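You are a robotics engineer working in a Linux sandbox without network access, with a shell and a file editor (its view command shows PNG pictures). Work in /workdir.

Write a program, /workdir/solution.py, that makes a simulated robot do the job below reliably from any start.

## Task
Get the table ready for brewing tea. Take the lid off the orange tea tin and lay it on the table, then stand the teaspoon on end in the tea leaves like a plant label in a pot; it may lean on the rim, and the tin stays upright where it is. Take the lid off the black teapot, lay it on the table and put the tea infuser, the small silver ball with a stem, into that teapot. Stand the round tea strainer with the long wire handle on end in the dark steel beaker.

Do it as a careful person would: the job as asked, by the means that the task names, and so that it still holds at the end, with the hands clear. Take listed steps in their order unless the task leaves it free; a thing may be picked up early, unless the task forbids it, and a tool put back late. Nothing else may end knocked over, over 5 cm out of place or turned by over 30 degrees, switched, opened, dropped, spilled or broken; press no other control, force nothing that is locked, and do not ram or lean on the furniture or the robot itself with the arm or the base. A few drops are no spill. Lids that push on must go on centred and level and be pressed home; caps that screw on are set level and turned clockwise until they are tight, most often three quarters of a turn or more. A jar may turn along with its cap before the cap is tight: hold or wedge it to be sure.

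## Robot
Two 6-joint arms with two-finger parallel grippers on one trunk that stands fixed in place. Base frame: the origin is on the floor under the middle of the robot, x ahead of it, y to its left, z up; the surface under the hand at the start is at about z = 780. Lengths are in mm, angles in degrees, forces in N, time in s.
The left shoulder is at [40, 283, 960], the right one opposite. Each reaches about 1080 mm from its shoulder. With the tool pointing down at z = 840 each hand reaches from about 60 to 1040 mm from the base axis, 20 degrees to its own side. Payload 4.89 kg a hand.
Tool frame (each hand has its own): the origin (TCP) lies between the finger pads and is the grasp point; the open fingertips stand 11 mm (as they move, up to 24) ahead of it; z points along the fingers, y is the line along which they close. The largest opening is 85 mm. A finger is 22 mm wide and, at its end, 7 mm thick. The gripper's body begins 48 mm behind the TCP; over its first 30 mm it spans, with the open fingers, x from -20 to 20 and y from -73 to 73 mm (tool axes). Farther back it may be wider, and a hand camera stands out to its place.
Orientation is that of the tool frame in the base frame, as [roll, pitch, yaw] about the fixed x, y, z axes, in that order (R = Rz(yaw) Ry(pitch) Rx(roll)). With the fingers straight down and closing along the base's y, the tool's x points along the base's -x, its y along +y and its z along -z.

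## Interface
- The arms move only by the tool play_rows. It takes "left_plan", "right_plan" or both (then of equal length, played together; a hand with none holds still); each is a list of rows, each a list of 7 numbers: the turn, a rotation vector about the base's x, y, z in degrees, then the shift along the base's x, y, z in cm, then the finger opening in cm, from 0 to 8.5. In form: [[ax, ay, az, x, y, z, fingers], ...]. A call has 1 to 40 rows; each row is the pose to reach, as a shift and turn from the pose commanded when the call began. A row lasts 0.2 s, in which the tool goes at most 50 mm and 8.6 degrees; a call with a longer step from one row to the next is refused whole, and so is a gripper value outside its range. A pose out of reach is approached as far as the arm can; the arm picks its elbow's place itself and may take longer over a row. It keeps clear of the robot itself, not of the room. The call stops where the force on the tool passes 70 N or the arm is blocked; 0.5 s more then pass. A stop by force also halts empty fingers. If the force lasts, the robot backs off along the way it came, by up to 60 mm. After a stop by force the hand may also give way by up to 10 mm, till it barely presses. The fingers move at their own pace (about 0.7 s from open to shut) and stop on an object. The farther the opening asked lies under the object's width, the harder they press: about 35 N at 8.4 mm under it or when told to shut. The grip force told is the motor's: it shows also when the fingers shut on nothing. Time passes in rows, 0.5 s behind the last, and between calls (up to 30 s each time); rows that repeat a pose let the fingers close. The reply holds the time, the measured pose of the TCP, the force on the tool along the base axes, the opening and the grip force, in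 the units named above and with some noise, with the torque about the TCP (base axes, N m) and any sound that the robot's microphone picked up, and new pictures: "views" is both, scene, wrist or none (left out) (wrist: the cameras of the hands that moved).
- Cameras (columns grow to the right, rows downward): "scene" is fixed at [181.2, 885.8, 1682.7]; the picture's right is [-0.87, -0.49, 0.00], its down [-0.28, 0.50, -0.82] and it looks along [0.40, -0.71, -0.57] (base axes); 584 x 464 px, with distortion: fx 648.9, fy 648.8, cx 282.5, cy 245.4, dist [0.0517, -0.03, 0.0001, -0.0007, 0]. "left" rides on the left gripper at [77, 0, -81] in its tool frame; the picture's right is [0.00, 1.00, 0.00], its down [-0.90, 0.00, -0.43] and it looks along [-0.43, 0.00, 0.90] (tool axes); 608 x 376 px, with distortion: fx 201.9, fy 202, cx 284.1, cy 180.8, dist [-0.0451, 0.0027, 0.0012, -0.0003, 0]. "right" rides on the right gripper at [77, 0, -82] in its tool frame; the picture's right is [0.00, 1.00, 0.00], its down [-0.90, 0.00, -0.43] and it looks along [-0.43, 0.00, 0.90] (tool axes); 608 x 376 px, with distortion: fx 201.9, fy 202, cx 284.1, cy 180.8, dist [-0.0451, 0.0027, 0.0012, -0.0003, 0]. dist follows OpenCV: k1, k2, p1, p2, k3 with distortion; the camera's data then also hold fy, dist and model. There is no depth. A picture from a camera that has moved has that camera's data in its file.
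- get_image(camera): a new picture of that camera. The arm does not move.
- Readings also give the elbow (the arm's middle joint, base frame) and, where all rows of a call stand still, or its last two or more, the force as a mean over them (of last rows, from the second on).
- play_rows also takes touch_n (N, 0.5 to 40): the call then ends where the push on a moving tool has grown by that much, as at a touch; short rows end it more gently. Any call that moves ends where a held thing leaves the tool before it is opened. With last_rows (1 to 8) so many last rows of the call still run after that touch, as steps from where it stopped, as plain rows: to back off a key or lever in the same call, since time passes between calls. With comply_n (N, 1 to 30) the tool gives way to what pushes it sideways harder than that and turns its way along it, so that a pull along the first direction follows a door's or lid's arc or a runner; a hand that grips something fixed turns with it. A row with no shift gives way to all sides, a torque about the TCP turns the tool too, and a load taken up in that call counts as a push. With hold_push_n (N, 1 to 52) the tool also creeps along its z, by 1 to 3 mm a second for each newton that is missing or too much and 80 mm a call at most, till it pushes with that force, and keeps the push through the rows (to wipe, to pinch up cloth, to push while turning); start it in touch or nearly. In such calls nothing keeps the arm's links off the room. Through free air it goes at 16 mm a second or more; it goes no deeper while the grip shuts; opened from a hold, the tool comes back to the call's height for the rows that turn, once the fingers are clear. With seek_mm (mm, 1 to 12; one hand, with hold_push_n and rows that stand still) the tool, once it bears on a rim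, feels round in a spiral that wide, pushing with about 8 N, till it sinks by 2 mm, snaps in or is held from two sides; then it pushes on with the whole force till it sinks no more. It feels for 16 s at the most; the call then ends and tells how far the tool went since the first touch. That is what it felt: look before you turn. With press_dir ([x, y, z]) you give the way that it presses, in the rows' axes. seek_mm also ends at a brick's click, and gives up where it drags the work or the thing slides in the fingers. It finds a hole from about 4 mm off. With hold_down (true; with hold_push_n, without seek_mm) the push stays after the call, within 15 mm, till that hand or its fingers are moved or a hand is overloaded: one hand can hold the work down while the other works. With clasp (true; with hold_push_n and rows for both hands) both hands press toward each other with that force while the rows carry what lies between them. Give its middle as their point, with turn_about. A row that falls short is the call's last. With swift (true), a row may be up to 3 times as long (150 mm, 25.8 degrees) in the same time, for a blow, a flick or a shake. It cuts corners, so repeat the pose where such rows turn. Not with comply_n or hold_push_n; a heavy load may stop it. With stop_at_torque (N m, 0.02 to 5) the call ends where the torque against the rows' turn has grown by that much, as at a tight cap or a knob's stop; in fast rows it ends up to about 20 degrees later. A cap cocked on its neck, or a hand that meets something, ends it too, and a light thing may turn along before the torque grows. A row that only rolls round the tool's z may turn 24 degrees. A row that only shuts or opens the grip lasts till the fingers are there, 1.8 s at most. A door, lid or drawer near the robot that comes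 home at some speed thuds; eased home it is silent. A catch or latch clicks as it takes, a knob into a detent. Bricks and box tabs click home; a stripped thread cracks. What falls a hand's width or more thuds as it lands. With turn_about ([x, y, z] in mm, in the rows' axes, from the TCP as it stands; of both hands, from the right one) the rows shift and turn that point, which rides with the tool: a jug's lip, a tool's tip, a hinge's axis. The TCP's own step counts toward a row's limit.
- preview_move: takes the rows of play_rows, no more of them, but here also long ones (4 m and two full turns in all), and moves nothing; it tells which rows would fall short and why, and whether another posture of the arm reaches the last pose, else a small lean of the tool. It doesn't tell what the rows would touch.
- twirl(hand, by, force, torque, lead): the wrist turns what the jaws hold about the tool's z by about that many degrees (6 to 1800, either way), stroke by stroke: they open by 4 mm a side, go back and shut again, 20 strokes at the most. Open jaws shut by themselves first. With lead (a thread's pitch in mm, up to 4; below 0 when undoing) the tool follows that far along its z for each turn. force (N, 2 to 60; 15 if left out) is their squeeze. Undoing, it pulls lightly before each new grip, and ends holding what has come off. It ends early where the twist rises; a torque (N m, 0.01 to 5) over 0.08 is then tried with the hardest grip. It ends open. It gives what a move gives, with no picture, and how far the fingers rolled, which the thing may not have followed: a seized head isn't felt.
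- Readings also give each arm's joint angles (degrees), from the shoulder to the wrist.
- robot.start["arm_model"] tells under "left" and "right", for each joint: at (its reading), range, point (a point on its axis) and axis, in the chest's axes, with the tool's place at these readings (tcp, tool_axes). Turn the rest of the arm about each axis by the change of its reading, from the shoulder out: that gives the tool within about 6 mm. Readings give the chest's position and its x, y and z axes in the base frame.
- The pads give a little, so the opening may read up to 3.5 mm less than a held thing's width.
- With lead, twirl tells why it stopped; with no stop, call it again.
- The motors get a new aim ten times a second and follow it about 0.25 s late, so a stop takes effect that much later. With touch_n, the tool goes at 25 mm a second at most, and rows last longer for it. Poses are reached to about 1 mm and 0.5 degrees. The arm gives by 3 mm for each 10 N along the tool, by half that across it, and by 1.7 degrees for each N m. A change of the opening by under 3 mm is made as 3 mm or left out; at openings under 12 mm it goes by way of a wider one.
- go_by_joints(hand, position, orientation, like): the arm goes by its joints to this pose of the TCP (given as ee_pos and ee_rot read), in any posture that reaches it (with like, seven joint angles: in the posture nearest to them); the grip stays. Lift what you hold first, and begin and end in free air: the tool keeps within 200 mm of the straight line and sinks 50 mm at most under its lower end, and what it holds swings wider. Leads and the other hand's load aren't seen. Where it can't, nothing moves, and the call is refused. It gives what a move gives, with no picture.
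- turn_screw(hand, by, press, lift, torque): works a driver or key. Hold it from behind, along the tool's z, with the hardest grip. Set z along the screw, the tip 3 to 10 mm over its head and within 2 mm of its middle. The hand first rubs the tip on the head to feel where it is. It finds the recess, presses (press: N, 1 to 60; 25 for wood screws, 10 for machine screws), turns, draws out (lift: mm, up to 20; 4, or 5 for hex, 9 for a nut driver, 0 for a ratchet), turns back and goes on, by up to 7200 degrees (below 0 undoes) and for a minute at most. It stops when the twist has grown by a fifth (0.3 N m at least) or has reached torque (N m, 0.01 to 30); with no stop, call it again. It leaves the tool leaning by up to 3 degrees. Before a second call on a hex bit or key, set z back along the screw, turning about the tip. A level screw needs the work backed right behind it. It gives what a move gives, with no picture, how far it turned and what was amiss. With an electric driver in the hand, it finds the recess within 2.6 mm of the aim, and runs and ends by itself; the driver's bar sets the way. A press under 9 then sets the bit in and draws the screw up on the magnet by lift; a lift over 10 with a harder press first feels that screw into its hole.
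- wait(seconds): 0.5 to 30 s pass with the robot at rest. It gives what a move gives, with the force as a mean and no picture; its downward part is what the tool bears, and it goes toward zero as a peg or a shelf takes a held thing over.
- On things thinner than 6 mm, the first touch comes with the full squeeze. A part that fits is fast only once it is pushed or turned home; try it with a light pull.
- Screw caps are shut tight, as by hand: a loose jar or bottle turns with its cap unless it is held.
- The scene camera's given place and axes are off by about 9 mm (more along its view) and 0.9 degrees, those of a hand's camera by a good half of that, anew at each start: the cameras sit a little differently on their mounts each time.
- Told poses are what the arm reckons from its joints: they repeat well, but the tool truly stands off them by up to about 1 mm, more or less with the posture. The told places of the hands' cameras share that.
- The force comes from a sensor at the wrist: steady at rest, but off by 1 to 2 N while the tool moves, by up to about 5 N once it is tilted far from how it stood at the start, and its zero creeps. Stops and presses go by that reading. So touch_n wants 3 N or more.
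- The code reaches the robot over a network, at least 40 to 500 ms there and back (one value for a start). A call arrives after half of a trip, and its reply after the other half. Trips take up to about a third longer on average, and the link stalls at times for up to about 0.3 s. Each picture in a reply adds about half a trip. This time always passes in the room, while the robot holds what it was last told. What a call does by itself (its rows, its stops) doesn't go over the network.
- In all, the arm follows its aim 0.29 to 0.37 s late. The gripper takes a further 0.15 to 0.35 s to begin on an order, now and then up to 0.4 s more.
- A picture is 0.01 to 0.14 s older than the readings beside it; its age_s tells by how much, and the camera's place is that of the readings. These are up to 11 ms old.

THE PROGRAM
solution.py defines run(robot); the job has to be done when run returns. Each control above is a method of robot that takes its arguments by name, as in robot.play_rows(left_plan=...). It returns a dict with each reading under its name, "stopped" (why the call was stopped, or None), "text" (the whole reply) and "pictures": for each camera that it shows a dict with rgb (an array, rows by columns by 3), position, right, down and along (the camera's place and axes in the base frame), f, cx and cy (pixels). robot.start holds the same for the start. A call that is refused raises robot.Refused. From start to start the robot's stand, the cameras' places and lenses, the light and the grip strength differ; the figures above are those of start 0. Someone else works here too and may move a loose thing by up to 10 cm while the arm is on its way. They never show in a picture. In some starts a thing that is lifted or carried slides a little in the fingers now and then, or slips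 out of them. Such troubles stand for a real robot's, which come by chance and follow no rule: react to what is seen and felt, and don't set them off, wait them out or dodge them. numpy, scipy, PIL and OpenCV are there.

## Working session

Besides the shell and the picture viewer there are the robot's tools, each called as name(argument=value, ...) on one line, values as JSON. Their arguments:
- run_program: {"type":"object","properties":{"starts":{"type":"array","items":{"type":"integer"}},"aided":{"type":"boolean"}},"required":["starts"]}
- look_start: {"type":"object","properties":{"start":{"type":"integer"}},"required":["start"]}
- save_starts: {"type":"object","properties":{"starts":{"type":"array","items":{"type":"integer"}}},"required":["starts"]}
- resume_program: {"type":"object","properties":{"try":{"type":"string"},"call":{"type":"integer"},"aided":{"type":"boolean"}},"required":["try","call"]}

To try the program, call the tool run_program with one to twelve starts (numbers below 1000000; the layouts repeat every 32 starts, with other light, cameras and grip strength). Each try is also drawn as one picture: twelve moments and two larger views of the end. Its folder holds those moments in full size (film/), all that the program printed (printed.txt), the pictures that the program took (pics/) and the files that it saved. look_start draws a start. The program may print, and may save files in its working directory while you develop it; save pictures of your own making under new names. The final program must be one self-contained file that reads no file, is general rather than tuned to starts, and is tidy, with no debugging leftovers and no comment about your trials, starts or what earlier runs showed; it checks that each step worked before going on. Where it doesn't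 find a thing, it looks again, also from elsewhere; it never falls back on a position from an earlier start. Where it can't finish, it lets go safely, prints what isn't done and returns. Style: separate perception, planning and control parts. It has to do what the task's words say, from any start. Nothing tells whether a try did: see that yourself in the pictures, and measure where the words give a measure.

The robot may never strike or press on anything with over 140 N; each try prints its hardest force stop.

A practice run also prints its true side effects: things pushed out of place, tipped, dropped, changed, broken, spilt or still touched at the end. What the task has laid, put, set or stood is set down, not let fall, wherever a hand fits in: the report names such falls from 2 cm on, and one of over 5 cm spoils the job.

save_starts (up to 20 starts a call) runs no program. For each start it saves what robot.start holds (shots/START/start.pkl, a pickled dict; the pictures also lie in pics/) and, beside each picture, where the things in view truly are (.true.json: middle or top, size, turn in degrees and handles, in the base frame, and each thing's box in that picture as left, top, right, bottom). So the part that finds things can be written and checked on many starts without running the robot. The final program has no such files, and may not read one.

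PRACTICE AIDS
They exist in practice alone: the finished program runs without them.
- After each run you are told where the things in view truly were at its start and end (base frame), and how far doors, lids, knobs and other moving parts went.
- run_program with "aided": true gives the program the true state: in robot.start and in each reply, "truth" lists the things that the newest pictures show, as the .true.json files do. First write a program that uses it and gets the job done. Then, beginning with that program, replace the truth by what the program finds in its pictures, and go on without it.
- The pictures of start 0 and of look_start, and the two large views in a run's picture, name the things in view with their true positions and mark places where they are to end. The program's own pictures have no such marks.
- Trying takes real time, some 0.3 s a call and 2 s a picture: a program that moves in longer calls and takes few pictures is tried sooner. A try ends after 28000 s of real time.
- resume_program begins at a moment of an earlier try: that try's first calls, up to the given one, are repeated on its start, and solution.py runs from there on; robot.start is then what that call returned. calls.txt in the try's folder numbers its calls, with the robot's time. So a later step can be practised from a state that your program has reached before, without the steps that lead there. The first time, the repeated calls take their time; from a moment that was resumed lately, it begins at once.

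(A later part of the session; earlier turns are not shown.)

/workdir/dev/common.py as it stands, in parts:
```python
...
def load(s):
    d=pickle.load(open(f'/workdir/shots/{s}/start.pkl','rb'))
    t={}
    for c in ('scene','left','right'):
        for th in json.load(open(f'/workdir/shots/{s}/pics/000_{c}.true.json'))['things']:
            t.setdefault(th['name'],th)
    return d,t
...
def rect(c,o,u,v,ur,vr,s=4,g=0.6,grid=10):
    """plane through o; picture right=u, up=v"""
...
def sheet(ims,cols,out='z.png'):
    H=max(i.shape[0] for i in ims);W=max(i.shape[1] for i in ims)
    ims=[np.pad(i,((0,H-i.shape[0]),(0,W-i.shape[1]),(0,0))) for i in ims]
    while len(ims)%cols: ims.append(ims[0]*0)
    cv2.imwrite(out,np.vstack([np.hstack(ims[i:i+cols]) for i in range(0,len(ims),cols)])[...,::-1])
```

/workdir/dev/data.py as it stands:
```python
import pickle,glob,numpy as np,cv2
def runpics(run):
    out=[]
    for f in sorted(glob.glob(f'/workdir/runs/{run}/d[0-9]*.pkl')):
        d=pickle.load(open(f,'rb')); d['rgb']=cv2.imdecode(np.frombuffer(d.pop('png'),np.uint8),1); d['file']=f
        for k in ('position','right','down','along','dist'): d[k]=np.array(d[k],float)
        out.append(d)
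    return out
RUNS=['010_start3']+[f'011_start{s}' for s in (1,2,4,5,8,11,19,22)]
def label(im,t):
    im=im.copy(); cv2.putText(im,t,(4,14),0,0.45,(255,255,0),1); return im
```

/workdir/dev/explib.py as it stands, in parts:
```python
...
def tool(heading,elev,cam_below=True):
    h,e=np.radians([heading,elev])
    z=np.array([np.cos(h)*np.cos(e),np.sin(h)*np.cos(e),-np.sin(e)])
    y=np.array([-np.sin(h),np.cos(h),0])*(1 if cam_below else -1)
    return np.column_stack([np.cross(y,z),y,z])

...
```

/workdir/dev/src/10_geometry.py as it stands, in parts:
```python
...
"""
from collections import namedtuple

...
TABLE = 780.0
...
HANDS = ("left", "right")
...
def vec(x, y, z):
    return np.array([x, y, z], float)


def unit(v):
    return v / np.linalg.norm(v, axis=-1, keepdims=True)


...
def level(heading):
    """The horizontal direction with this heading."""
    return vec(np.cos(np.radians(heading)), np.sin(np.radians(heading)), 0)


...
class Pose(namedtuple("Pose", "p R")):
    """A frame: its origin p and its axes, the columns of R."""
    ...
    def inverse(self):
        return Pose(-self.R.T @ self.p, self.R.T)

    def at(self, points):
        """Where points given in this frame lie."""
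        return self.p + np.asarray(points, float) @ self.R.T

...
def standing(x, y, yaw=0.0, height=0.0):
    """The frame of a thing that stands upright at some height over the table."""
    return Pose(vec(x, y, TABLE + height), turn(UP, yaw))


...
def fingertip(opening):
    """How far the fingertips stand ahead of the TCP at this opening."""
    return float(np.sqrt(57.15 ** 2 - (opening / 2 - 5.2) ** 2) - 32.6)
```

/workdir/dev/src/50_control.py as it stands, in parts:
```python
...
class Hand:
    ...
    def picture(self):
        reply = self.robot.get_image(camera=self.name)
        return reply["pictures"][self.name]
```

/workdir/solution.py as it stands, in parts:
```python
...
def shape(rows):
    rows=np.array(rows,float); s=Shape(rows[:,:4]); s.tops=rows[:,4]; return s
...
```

View /workdir/dev/z.png

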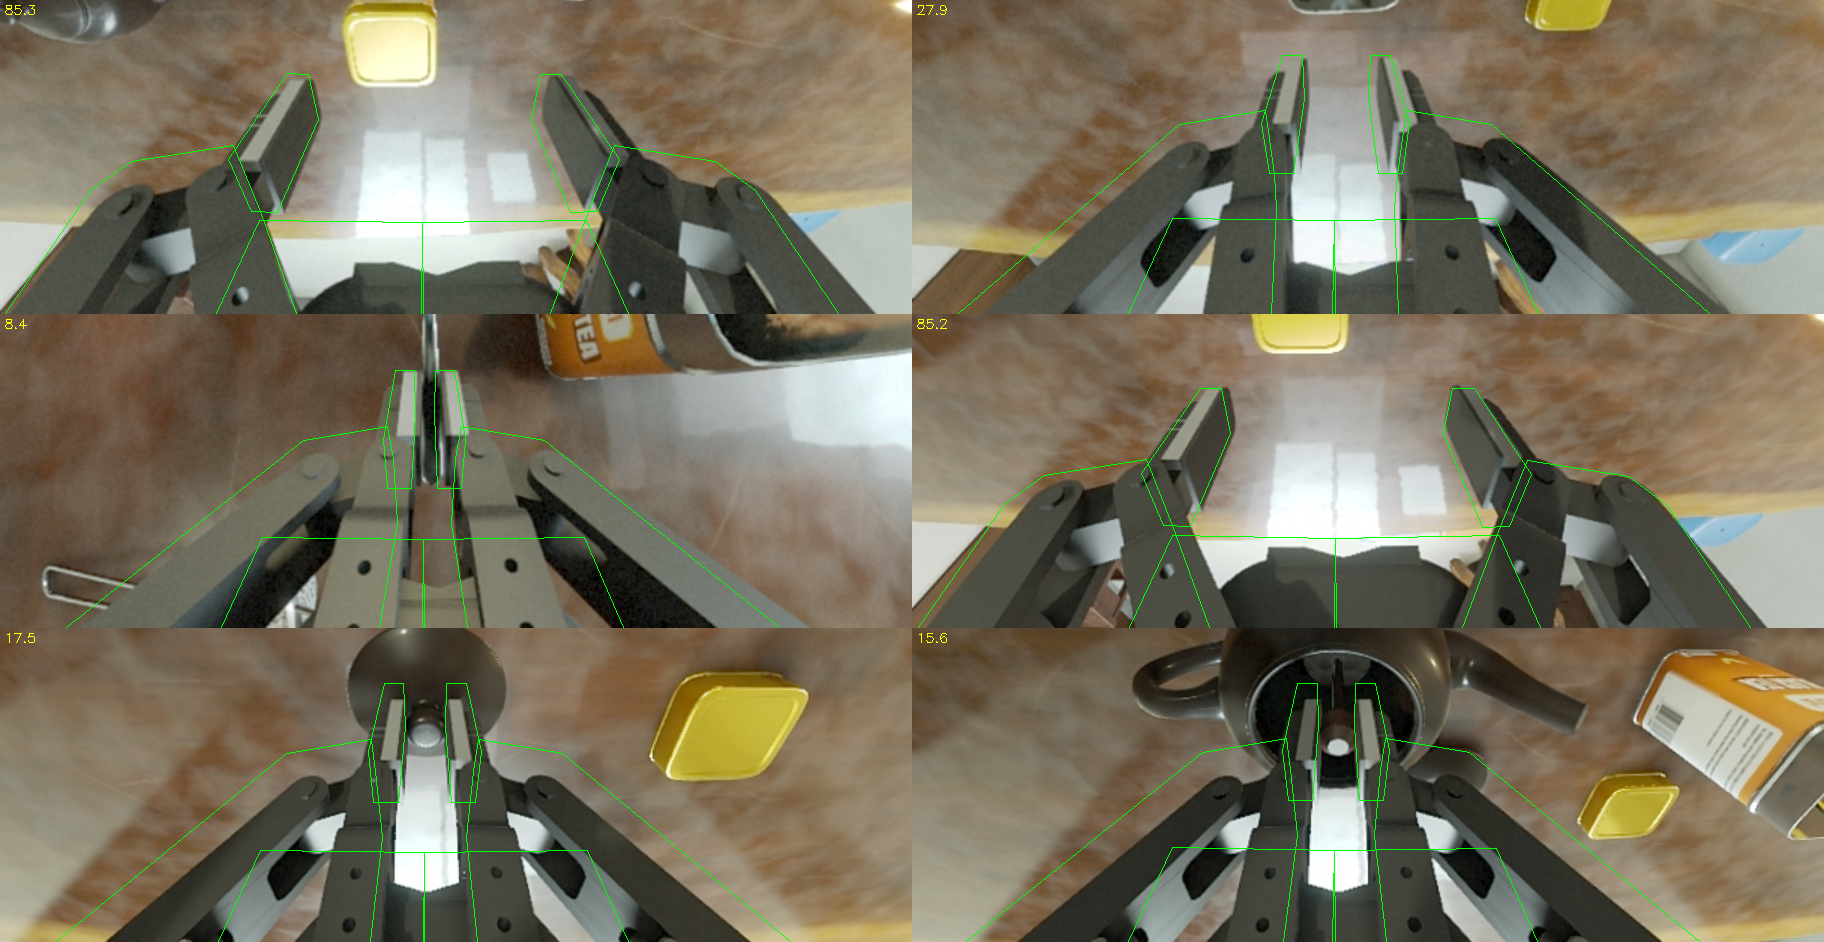

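```bash
cd /workdir/dev; cat > src/20_camera.py <<'E'


# =============================================================================
# Perception: pictures and the cameras' mounts
# =============================================================================

def blurred(image, sigma):
    return cv2.GaussianBlur(image, (0, 0), sigma)


def gripper_hulls(opening):
    """Convex pieces that cover the gripper, as corners in the tool frame."""
    half, tip = opening / 2, fingertip(opening)
    finger = [(half, tip), (half + 9, tip), (half + 17, tip - 20), (half + 17, tip - 38),
              (half, tip - 38)]
    links = [(half + 7, tip - 36), (half + 30, tip - 42), (half + 33, tip - 50), (66, -72),
             (12, -72), (half + 4, tip - 48)]
    palm = [(0, -50), (30, -50), (30, -70), (0, -70)]
    return [np.array([(x, side * y, z) for x in (-depth, depth) for y, z in outline])
            for side in (-1, 1) for outline, depth in ((finger, 11), (links, 14), (palm, 20))]


class View:
    """A picture of a hand's camera, with the place that it was taken from."""

    def __init__(self, picture, tool, opening):
        self.rgb = np.asarray(picture["rgb"], np.float32) / 255
        self.size = self.rgb.shape[1], self.rgb.shape[0]
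        self.lens = np.array([[picture["f"], 0, picture["cx"]],
                              [0, picture.get("fy", picture["f"]), picture["cy"]], [0, 0, 1]])
        self.distortion = np.array(picture.get("dist", np.zeros(5)), float)
        axes = np.column_stack([picture[axis] for axis in ("right", "down", "along")])
        self.told = Pose(np.array(picture["position"], float), Rotation.from_matrix(axes).as_matrix())
        self.tool, self.opening = tool, opening
        self.mount(np.zeros(6), margin=14)

    def corrected(self, error):
        """The camera's pose given its mount's error: a shift and a turn in its own axes."""
        return self.told @ Pose(error[:3], Rotation.from_rotvec(error[3:], degrees=True).as_matrix())

    def mount(self, error, margin=3):
        """Takes the mount's error into account and marks what the gripper leaves clear."""
        self.camera = self.corrected(error)
        covered = np.zeros(self.rgb.shape[:2], np.uint8)
        for hull in gripper_hulls(self.opening):
            corners = np.column_stack(self.project(self.tool.at(hull), reach=np.inf))
            cv2.fillConvexPoly(covered, cv2.convexHull(corners.round().astype(np.int32)), 1)
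        covered = cv2.dilate(covered, np.ones((2 * margin + 1, 2 * margin + 1), np.uint8))
        covered[:2], covered[-2:], covered[:, :2], covered[:, -2:] = 1, 1, 1, 1
        self.clear = (1 - covered).astype(np.float32)
        self.maps = {}

    def pixels(self, local, reach=2.3):
        """Columns and rows of points given in the camera's axes; far out if they are not in view."""
        depth = np.maximum(local[..., 2], 1e-3)
        x, y = local[..., 0] / depth, local[..., 1] / depth
        square = x * x + y * y
        hidden = square > reach ** 2
        square = np.minimum(square, 5.3)
        k1, k2, p1, p2, k3 = map(float, self.distortion)
        (fx, _, cx), (_, fy, cy) = self.lens[:2].tolist()
        gain = 1 + square * (k1 + square * (k2 + square * k3)) + 2 * (p1 * y + p2 * x)
        return (np.where(hidden, -99, fx * (x * gain + p2 * square) + cx).astype(np.float32),
                np.where(hidden, -99, fy * (y * gain + p1 * square) + cy).astype(np.float32))

    def project(self, points, reach=2.3):
        return self.pixels((points - self.camera.p) @ self.camera.R, reach)

    def sample(self, image, points):
        """An image's values where a grid of points is seen; zero outside the picture."""
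        return cv2.remap(image, *self.project(points), cv2.INTER_LINEAR)


def table_grid(centre, reach, step):
    """Points of the table in a square about a centre; x grows with the row, y with the column."""
    steps = np.arange(-reach, reach + step / 2, step)
    x, y = np.meshgrid(centre[0] + steps, centre[1] + steps, indexing="ij")
    return np.stack([x, y, np.full_like(x, TABLE)], -1)


def wood_grain(view, grid):
    """The table's grain as seen from straight above, and where the view shows it."""
    shade = np.log(blurred(view.rgb, 0.7) + 0.02) @ np.float32([0.3, 0.4, 0.3])
    flat = view.sample(shade, grid)
    steep = unit(view.camera.p - grid)[..., 2] > 0.6
    shown = steep & (view.sample(view.clear, grid) > 0.99)
    return np.clip(blurred(flat, 1.0) - blurred(flat, 4.0), -0.08, 0.08), shown


def grain_matches(first, second, grid, size=16, reach=9):
    """Pairs of table points that show the same grain in two flattened views."""
    (one, one_shown), (two, two_shown) = first, second
    step, wide, pairs = grid[1, 0, 0] - grid[0, 0, 0], size + reach, []
    for row in range(wide, grid.shape[0] - wide, size):
        for column in range(wide, grid.shape[1] - wide, size):
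            patch = np.s_[row - size:row + size + 1, column - size:column + size + 1]
            window = np.s_[row - wide:row + wide + 1, column - wide:column + wide + 1]
            if not (one_shown[patch].all() and two_shown[window].all()):
                continue
            fit = cv2.matchTemplate(two[window], one[patch], cv2.TM_CCOEFF_NORMED)
            peak = np.array(np.unravel_index(fit.argmax(), fit.shape))
            if fit.max() < 0.55 or peak.min() == 0 or peak.max() == 2 * reach:
                continue
            near = fit[peak[0] - 1:peak[0] + 2, peak[1] - 1:peak[1] + 2]
            fine = [(a - c) / (2 * (a - 2 * b + c)) for a, b, c in (near[:, 1], near[1])]
            shift = (peak - reach + fine) * step
            pairs.append((grid[row, column], grid[row, column] + (*shift, 0)))
    return np.array(pairs).reshape(-1, 2, 3)


def calibrate(views):
    """The error of a camera's mount: the one with which its views agree on the table's grain."""
    grid = table_grid(np.mean([view.camera.p for view in views], axis=0), 440, 2.0)
    error, spread = np.zeros(6), np.repeat([3.0, 0.35], 3)
    for reach in (9, 4):
        grains, rays = [wood_grain(view, grid) for view in views], []
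        for a, b in combinations(range(len(views)), 2):
            pairs = grain_matches(grains[a], grains[b], grid, reach=reach)
            rays.append([(views[k], views[k].camera.inverse().at(pairs[:, end]))
                         for end, k in enumerate((a, b))])

        def landing(view, ray, error):
            camera = view.corrected(error)
            way = ray @ camera.R.T
            return camera.p[:2] + way[:, :2] * (TABLE - camera.p[2]) / way[:, 2:]

        def misfit(error):
            apart = [(landing(*a, error) - landing(*b, error)).ravel() for a, b in rays]
            return np.concatenate(apart + [error / spread / 2])

        for scale in (3.0, 0.6):
            error = least_squares(misfit, error, loss="cauchy", f_scale=scale, x_scale=spread).x
        for view in views:
            view.mount(error)
    return error, int((np.abs(misfit(error)) < 1).sum() // 2)
E
sed -i 's/^from collections import namedtuple/from collections import namedtuple\nfrom itertools import combinations/' src/10_geometry.py
cat > t_cal.py <<'E'
from data import *; from common import *; import time
exec(open('src/10_geometry.py').read()); exec(open('src/20_camera.py').read())
np.set_printoptions(suppress=True,precision=2,linewidth=200)
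def mk(p): tp,tR,op,_=p['tool'][p['hand']]; return View(p,Pose(tp,tR),op)
if __name__=='__main__':
  cal={}
  for r in RUNS:
    P=runpics(r)
    for h in HANDS:
        t=time.time(); V=[mk(p) for p in P if p['hand']==h and p['tag'].startswith('survey')]
        e,n=calibrate(V); t=time.time()-t
        W=[mk(p) for p in P if p['hand']==h and p['tag'].split()[0] in('survey0','survey1','survey2','survey3','inspect','hover')][:12]
        e2,n2=calibrate(W); cal[r,h]=e2
        print(r,h,e,n,round(t,1),'| diff to many',e-e2,n2)
  pickle.dump(cal,open('cal.pkl','wb'))
E
python3 t_cal.py
```

```text
010_start3 left [ 6.28  7.   -1.38 -0.13 -0.16 -0.1 ] 328 0.9 | diff to many [ 0.55  0.16 -0.07  0.03 -0.04 -0.01] 1341
010_start3 right [ 0.68  2.09 -4.13 -0.06  0.34  0.27] 270 0.8 | diff to many [ 0.44  0.31  0.06  0.04 -0.06 -0.  ] 1198
011_start1 left [-0.16  3.31 -3.53  0.41  0.02  0.49] 301 0.7 | diff to many [-0.05 -0.26 -0.29 -0.02  0.01 -0.01] 2028
011_start1 right [ 0.61 -4.55 -7.44  0.3   0.02  0.27] 312 0.7 | diff to many [ 0.41  0.04  0.3   0.02 -0.04 -0.04] 1643
011_start2 left [-0.6   4.44  4.15  0.26  0.29 -0.29] 300 0.5 | diff to many [-0.31  0.55 -0.1   0.07  0.08 -0.09] 1580
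011_start2 right [-0.04  2.81 -5.71 -0.39 -0.53 -0.29] 266 0.5 | diff to many [-0.03  0.14 -0.29  0.    0.   -0.01] 1354
011_start4 left [ 2.22 -0.99  4.18  0.14 -0.1   0.3 ] 275 0.5 | diff to many [-0.08  0.25 -0.15  0.05  0.02  0.02] 1796
011_start4 right [ 0.11  6.57 -1.51 -0.15 -0.03  0.03] 219 0.5 | diff to many [-0.04 -0.09  0.21 -0.01  0.02 -0.04] 1276
011_start5 left [-0.74  1.42  3.44 -0.22 -0.11  0.61] 276 0.5 | diff to many [-0.05  0.1  -0.31 -0.    0.01  0.01] 1704
011_start5 right [-1.29 -0.06 -9.9  -0.02  0.23  0.34] 257 0.5 | diff to many [ 0.5   0.61 -0.22  0.09 -0.07 -0.  ] 1347
011_start8 left [ 3.04 -2.76  2.81 -0.13  0.1   0.09] 313 0.5 | diff to many [-0.15  0.32 -0.22  0.05  0.04 -0.01] 538
011_start8 right [ 6.17  0.69 13.48 -0.37  0.34  0.97] 251 0.5 | diff to many [0. 0. 0. 0. 0. 0.] 251
011_start11 left [ 2.59  2.98 -2.21 -0.36 -0.12  0.16] 294 0.5 | diff to many [ 0.38  0.46  0.28  0.1  -0.05 -0.05] 1686
011_start11 right [-5.83  3.53  3.51  0.19 -0.12  0.02] 230 0.5 | diff to many [ 1.5   0.83  0.13  0.12 -0.19 -0.13] 1211
011_start19 left [-1.03  3.42  1.03  0.41 -0.03 -0.76] 286 0.5 | diff to many [ 0.34  0.14  0.02  0.04 -0.04  0.04] 1675
011_start19 right [-1.9  -7.33 -4.81  0.02 -0.11 -0.52] 254 0.5 | diff to many [ 0.35  0.68 -0.12  0.09 -0.03 -0.03] 1339
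011_start22 left [ 2.65 -0.61  2.53 -0.04  0.26 -0.23] 288 0.5 | diff to many [ 0.17  0.48 -0.15  0.07  0.   -0.01] 1713
011_start22 right [-0.3   0.45 -5.39 -0.36 -0.03  0.01] 265 0.5 | diff to many [ 1.32  1.21 -0.37  0.17 -0.17 -0.09] 1281
```

```bash
cd /workdir/dev; cat > t_maps.py <<'E'
from t_cal import *
def edge(v,k=4):
    g=np.log(blurred(v.rgb,0.8)+0.04)
    gx,gy=cv2.Sobel(g,cv2.CV_32F,1,0,scale=1/8),cv2.Sobel(g,cv2.CV_32F,0,1,scale=1/8)
    J=blurred(np.stack([(gy*gy-gx*gx).sum(2),(-2*gx*gy).sum(2),(gx*gx+gy*gy).sum(2)],-1),0.8)
    eps=k*np.median(J[...,2][v.clear>0])
    return J[...,:2]/(J[...,2:]+eps),eps
def show(e):
    m=np.linalg.norm(e,axis=2); h=(np.arctan2(e[...,1],e[...,0])/np.pi*90%180)
    return cv2.cvtColor(np.stack([h,np.full_like(h,200),m*255],-1).astype(np.uint8),cv2.COLOR_HSV2RGB)
if __name__=='__main__':
    ims=[]
    for r,ks in (('011_start5',(0,29)),('011_start4',(4,28)),('011_start22',(1,))):
        P=runpics(r)
        for k in ks:
            v=mk(P[k]); e,eps=edge(v,8); print(r,k,np.sqrt(eps/8))
            s=blurred(v.rgb,1.0)+0.01; L=s.mean(2); med=np.median(s[v.clear>0],axis=0); print('  median',med*255)
            rg=np.log(s[...,0]/s[...,1]); gb=np.log(s[...,1]/s[...,2])
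            c=np.stack([np.clip(rg/0.6,0,1),np.clip(gb/1.5,0,1),np.clip(np.log(L/med.mean())/3+.5,0,1)],-1)
            ims+=[gam(P[k]['rgb'],.7),show(e),(c*255).astype(np.uint8)]
    sheet(ims,3)
E
python3 t_maps.py
```

```text
011_start5 0 0.06982533
  median [63.03 41.92 23.54]
011_start5 29 0.06103427
  median [66.36 48.77 33.04]
011_start4 4 0.048796557
  median [67.24 44.33 29.12]
011_start4 28 0.05367243
  median [75.22 53.31 35.28]
011_start22 1 0.050987843
  median [52.6  40.13 26.83]
```

View /workdir/dev/z.png

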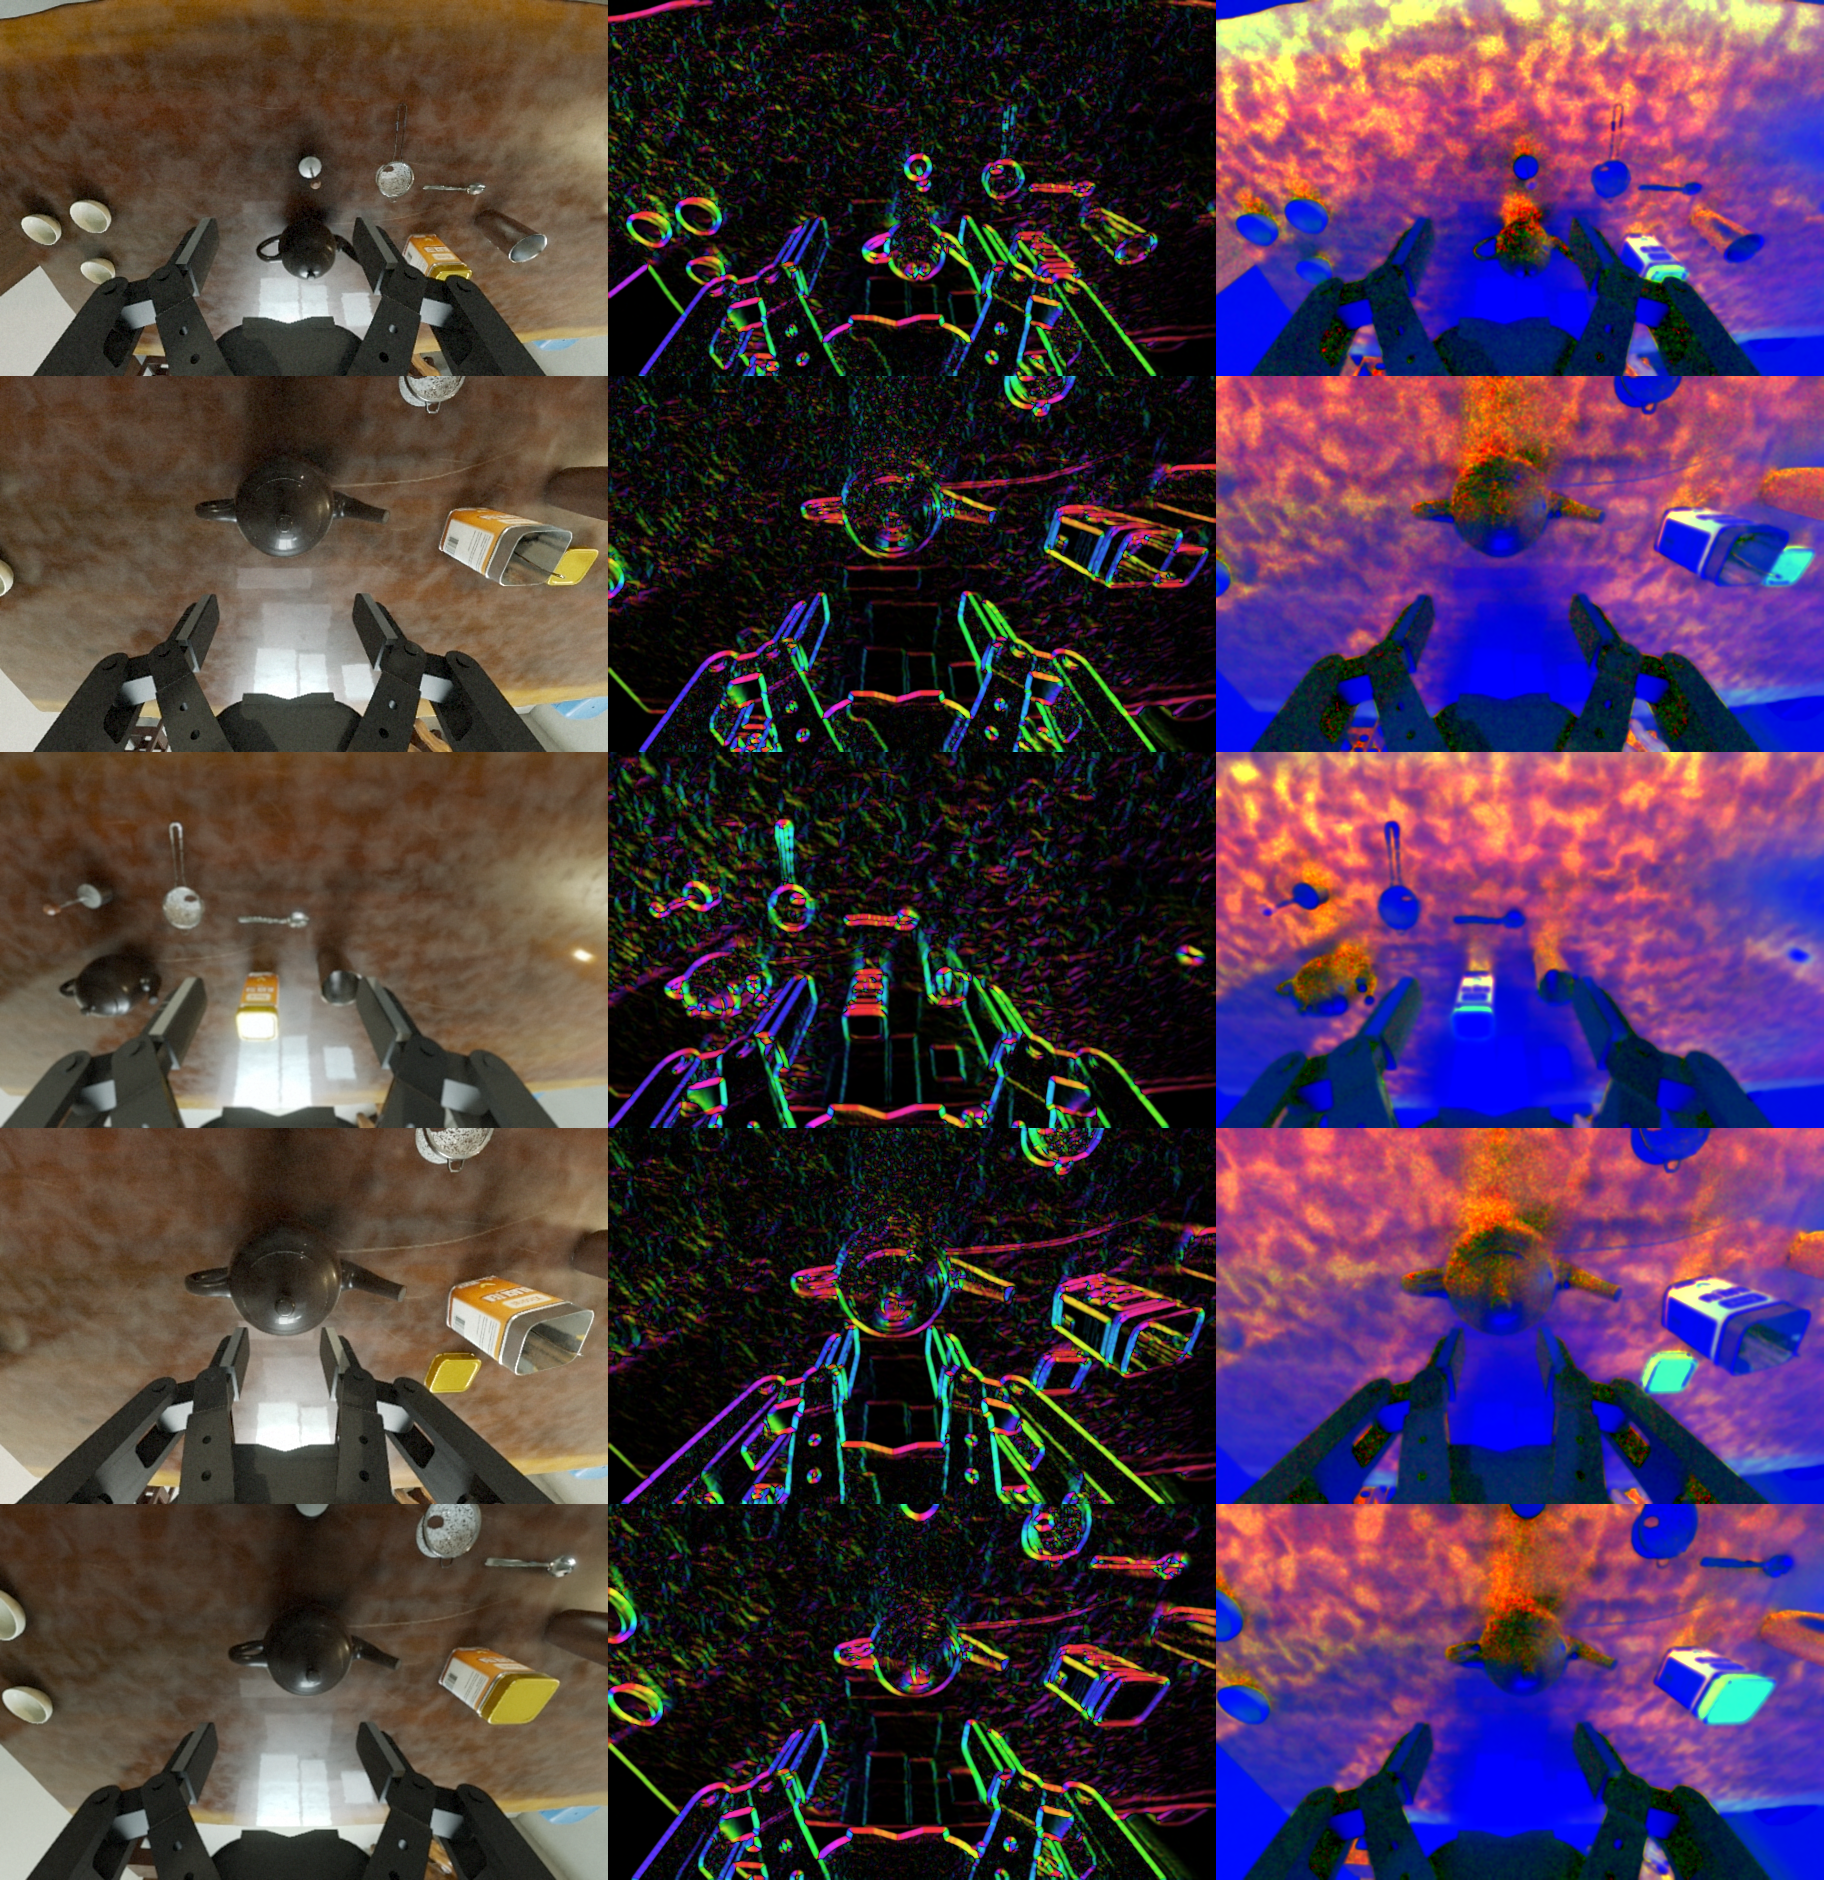

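```bash
cd /workdir/dev; cat > lib.py <<'E'
from data import *; from common import *; import time,os
for f in sorted(glob.glob('src/[123]*.py')): exec(open(f).read())
np.set_printoptions(suppress=True,precision=2,linewidth=200)
CAL=pickle.load(open('cal.pkl','rb'))
def mk(p,run=None):
    tp,tR,op,_=p['tool'][p['hand']]; v=View(p,Pose(tp,tR),op)
    run=run or p['file'].split('/')[-2]
    if (run,p['hand']) in CAL: v.mount(CAL[run,p['hand']])
    return v
def tpose(p,k):
    t=p['truth'][k]; c=np.array(t['centre']); yaw=t['yaw']
    if k=='teapot': yaw+=180; c=c-3*level(yaw)
    return standing(c[0],c[1],yaw,{'tin lid':98,'teapot lid':98}.get(k,0) if t['foot_top_z'][0]>850 else 0)
def vrect(v,T,o,u,w,ur,vr,s=4,g=0.6,grid=10):
    c=dict(position=v.camera.p,right=v.camera.R[:,0],down=v.camera.R[:,1],along=v.camera.R[:,2],f=v.lens[0,0],fy=v.lens[1,1],cx=v.lens[0,2],cy=v.lens[1,2],dist=v.distortion,rgb=(v.rgb*255).astype(np.uint8))
    return rect(c,T.at(o),T.R@np.array(u,float),T.R@np.array(w,float),ur,vr,s,g,grid)
def tag(P,t,h=None,n=0): return [p for p in P if p['tag']==t and (h is None or p['hand']==h)][n]
E
python3 - <<'E'
from lib import *
P=runpics('011_start22'); Q=runpics('011_start1')
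X,Y,Z=np.eye(3)
ims=[]
for p,k,o,u,w,ur,vr,s,g in (
 (tag(P,'at teapot lid'),'teapot',(0,0,107),X,Y,(-75,75),(-60,60),4,.4),
 (tag(P,'inspect teapot'),'teapot',(0,0,107),X,Y,(-75,75),(-60,60),4,.4),
 (tag(P,'over tin'),'teapot',(0,0,0),Y,Z,(-75,75),(0,140),4,.4),
 (tag(P,'survey3','right'),'teapot',(0,0,0),X,Z,(-120,120),(-20,170),2.5,.45),
 (tag(Q,'survey0','right'),'teapot',(0,0,0),X,Z,(-120,120),(-20,170),2.5,.45),
 (tag(P,'survey1','right'),'teapot',(0,0,60),X,Y,(-120,120),(-90,90),2.5,.45),
 (tag(P,'at infuser'),'infuser',(0,0,40),X,Y,(-40,40),(-30,60),6,.5),
 (tag(P,'survey0','left'),'infuser',(0,0,0),Y,Z,(-50,50),(-10,120),4,.5),
 (tag(P,'survey3','right'),'infuser',(0,0,0),X,Z,(-50,50),(-10,120),4,.5),
 ):
    ims.append(label(vrect(mk(p),tpose(p,k),o,u,w,ur,vr,s,g),'      '+p['tag']))
sheet(ims,3)
E
```

```text
(no output)
```

View /workdir/dev/z.png

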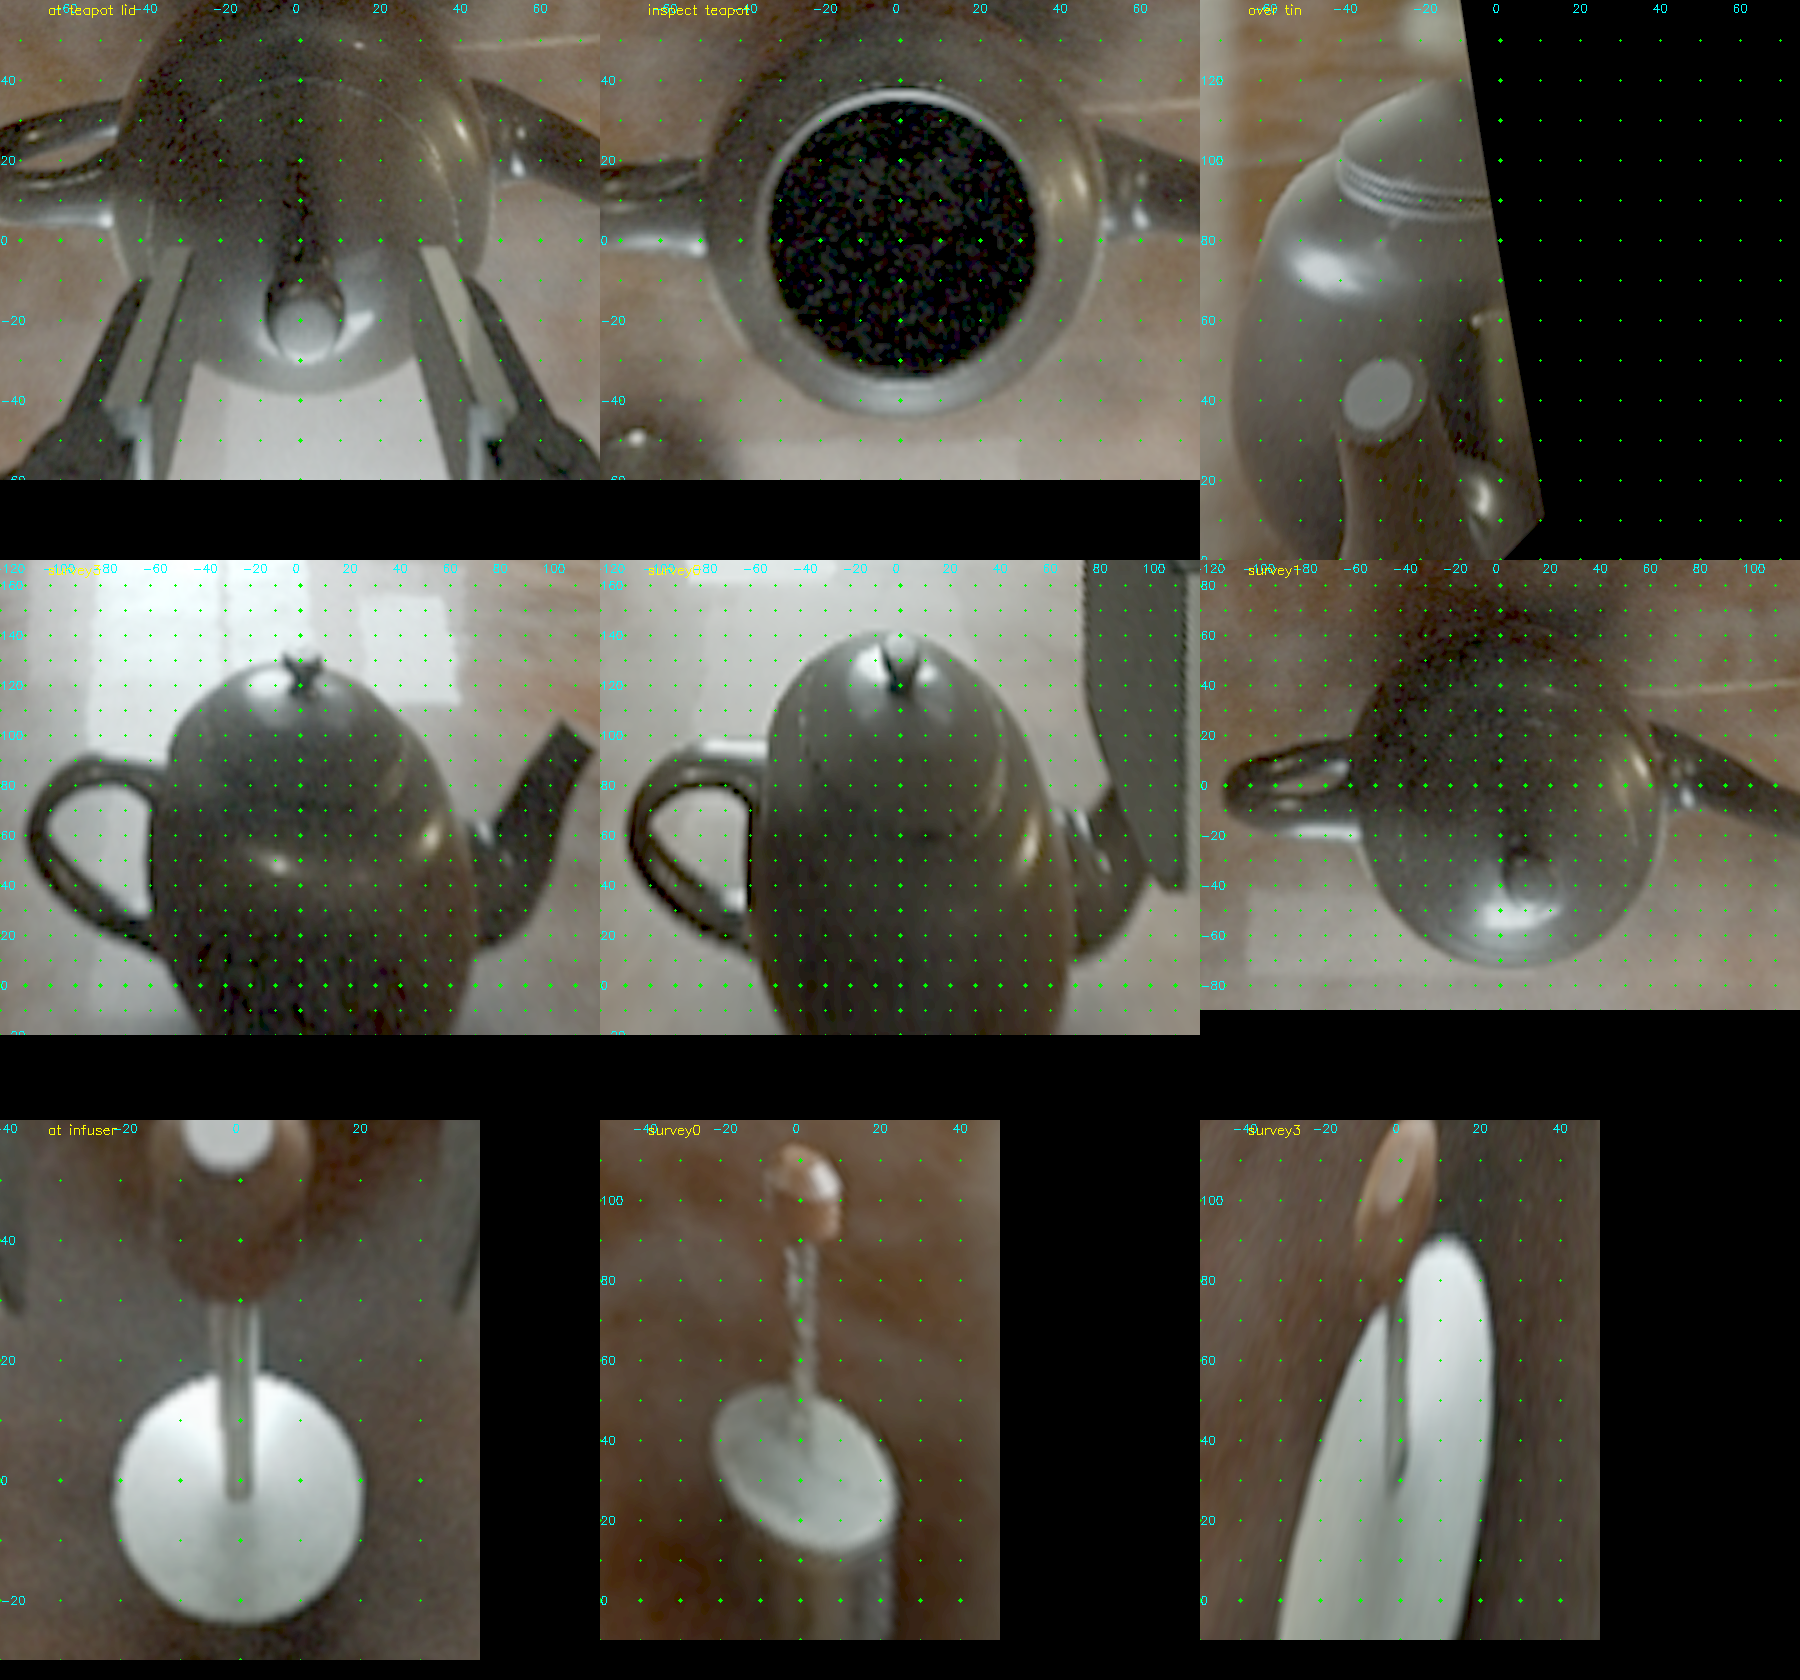

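```bash
cd /workdir/dev; python3 - <<'E'
from lib import *
P=runpics('011_start22'); Q=runpics('011_start1')
X,Y,Z=np.eye(3); U=unit(vec(np.cos(np.radians(14)),0,np.sin(np.radians(14))))
ims=[]
for p,k,o,u,w,ur,vr,s,g in (
 (tag(P,'at strainer'),'strainer',(0,0,24.3),U,Y,(-105,110),(-45,45),4,.6),
 (tag(Q,'inspect strainer'),'strainer',(0,0,24.3),U,Y,(-105,110),(-45,45),4,.6),
 (tag(P,'inspect spoon'),'spoon',(0,0,6),X,Y,(-85,85),(-25,25),5,.6),
 (tag(P,'at spoon'),'spoon',(0,0,6),X,Y,(-85,85),(-25,25),5,.6),
 (tag(P,'inspect tin lid'),'tin lid',(0,0,16),X,Y,(-80,80),(-50,50),5,.8),
 (tag(P,'inspect tin'),'tin',(0,0,113),X,Y,(-80,80),(-50,50),5,.6),
 (tag(P,'before hold'),'tin',(0,-37,0),X,Z,(-80,80),(-10,130),3,.6),
 (tag(P,'inspect beaker'),'beaker',(0,0,105),X,Y,(-80,80),(-45,45),5,.6),
 ):
    ims.append(label(vrect(mk(p),tpose(p,k),o,u,w,ur,vr,s,g),'      '+p['tag']))
sheet(ims,2)
E
```

```text
(no output)
```

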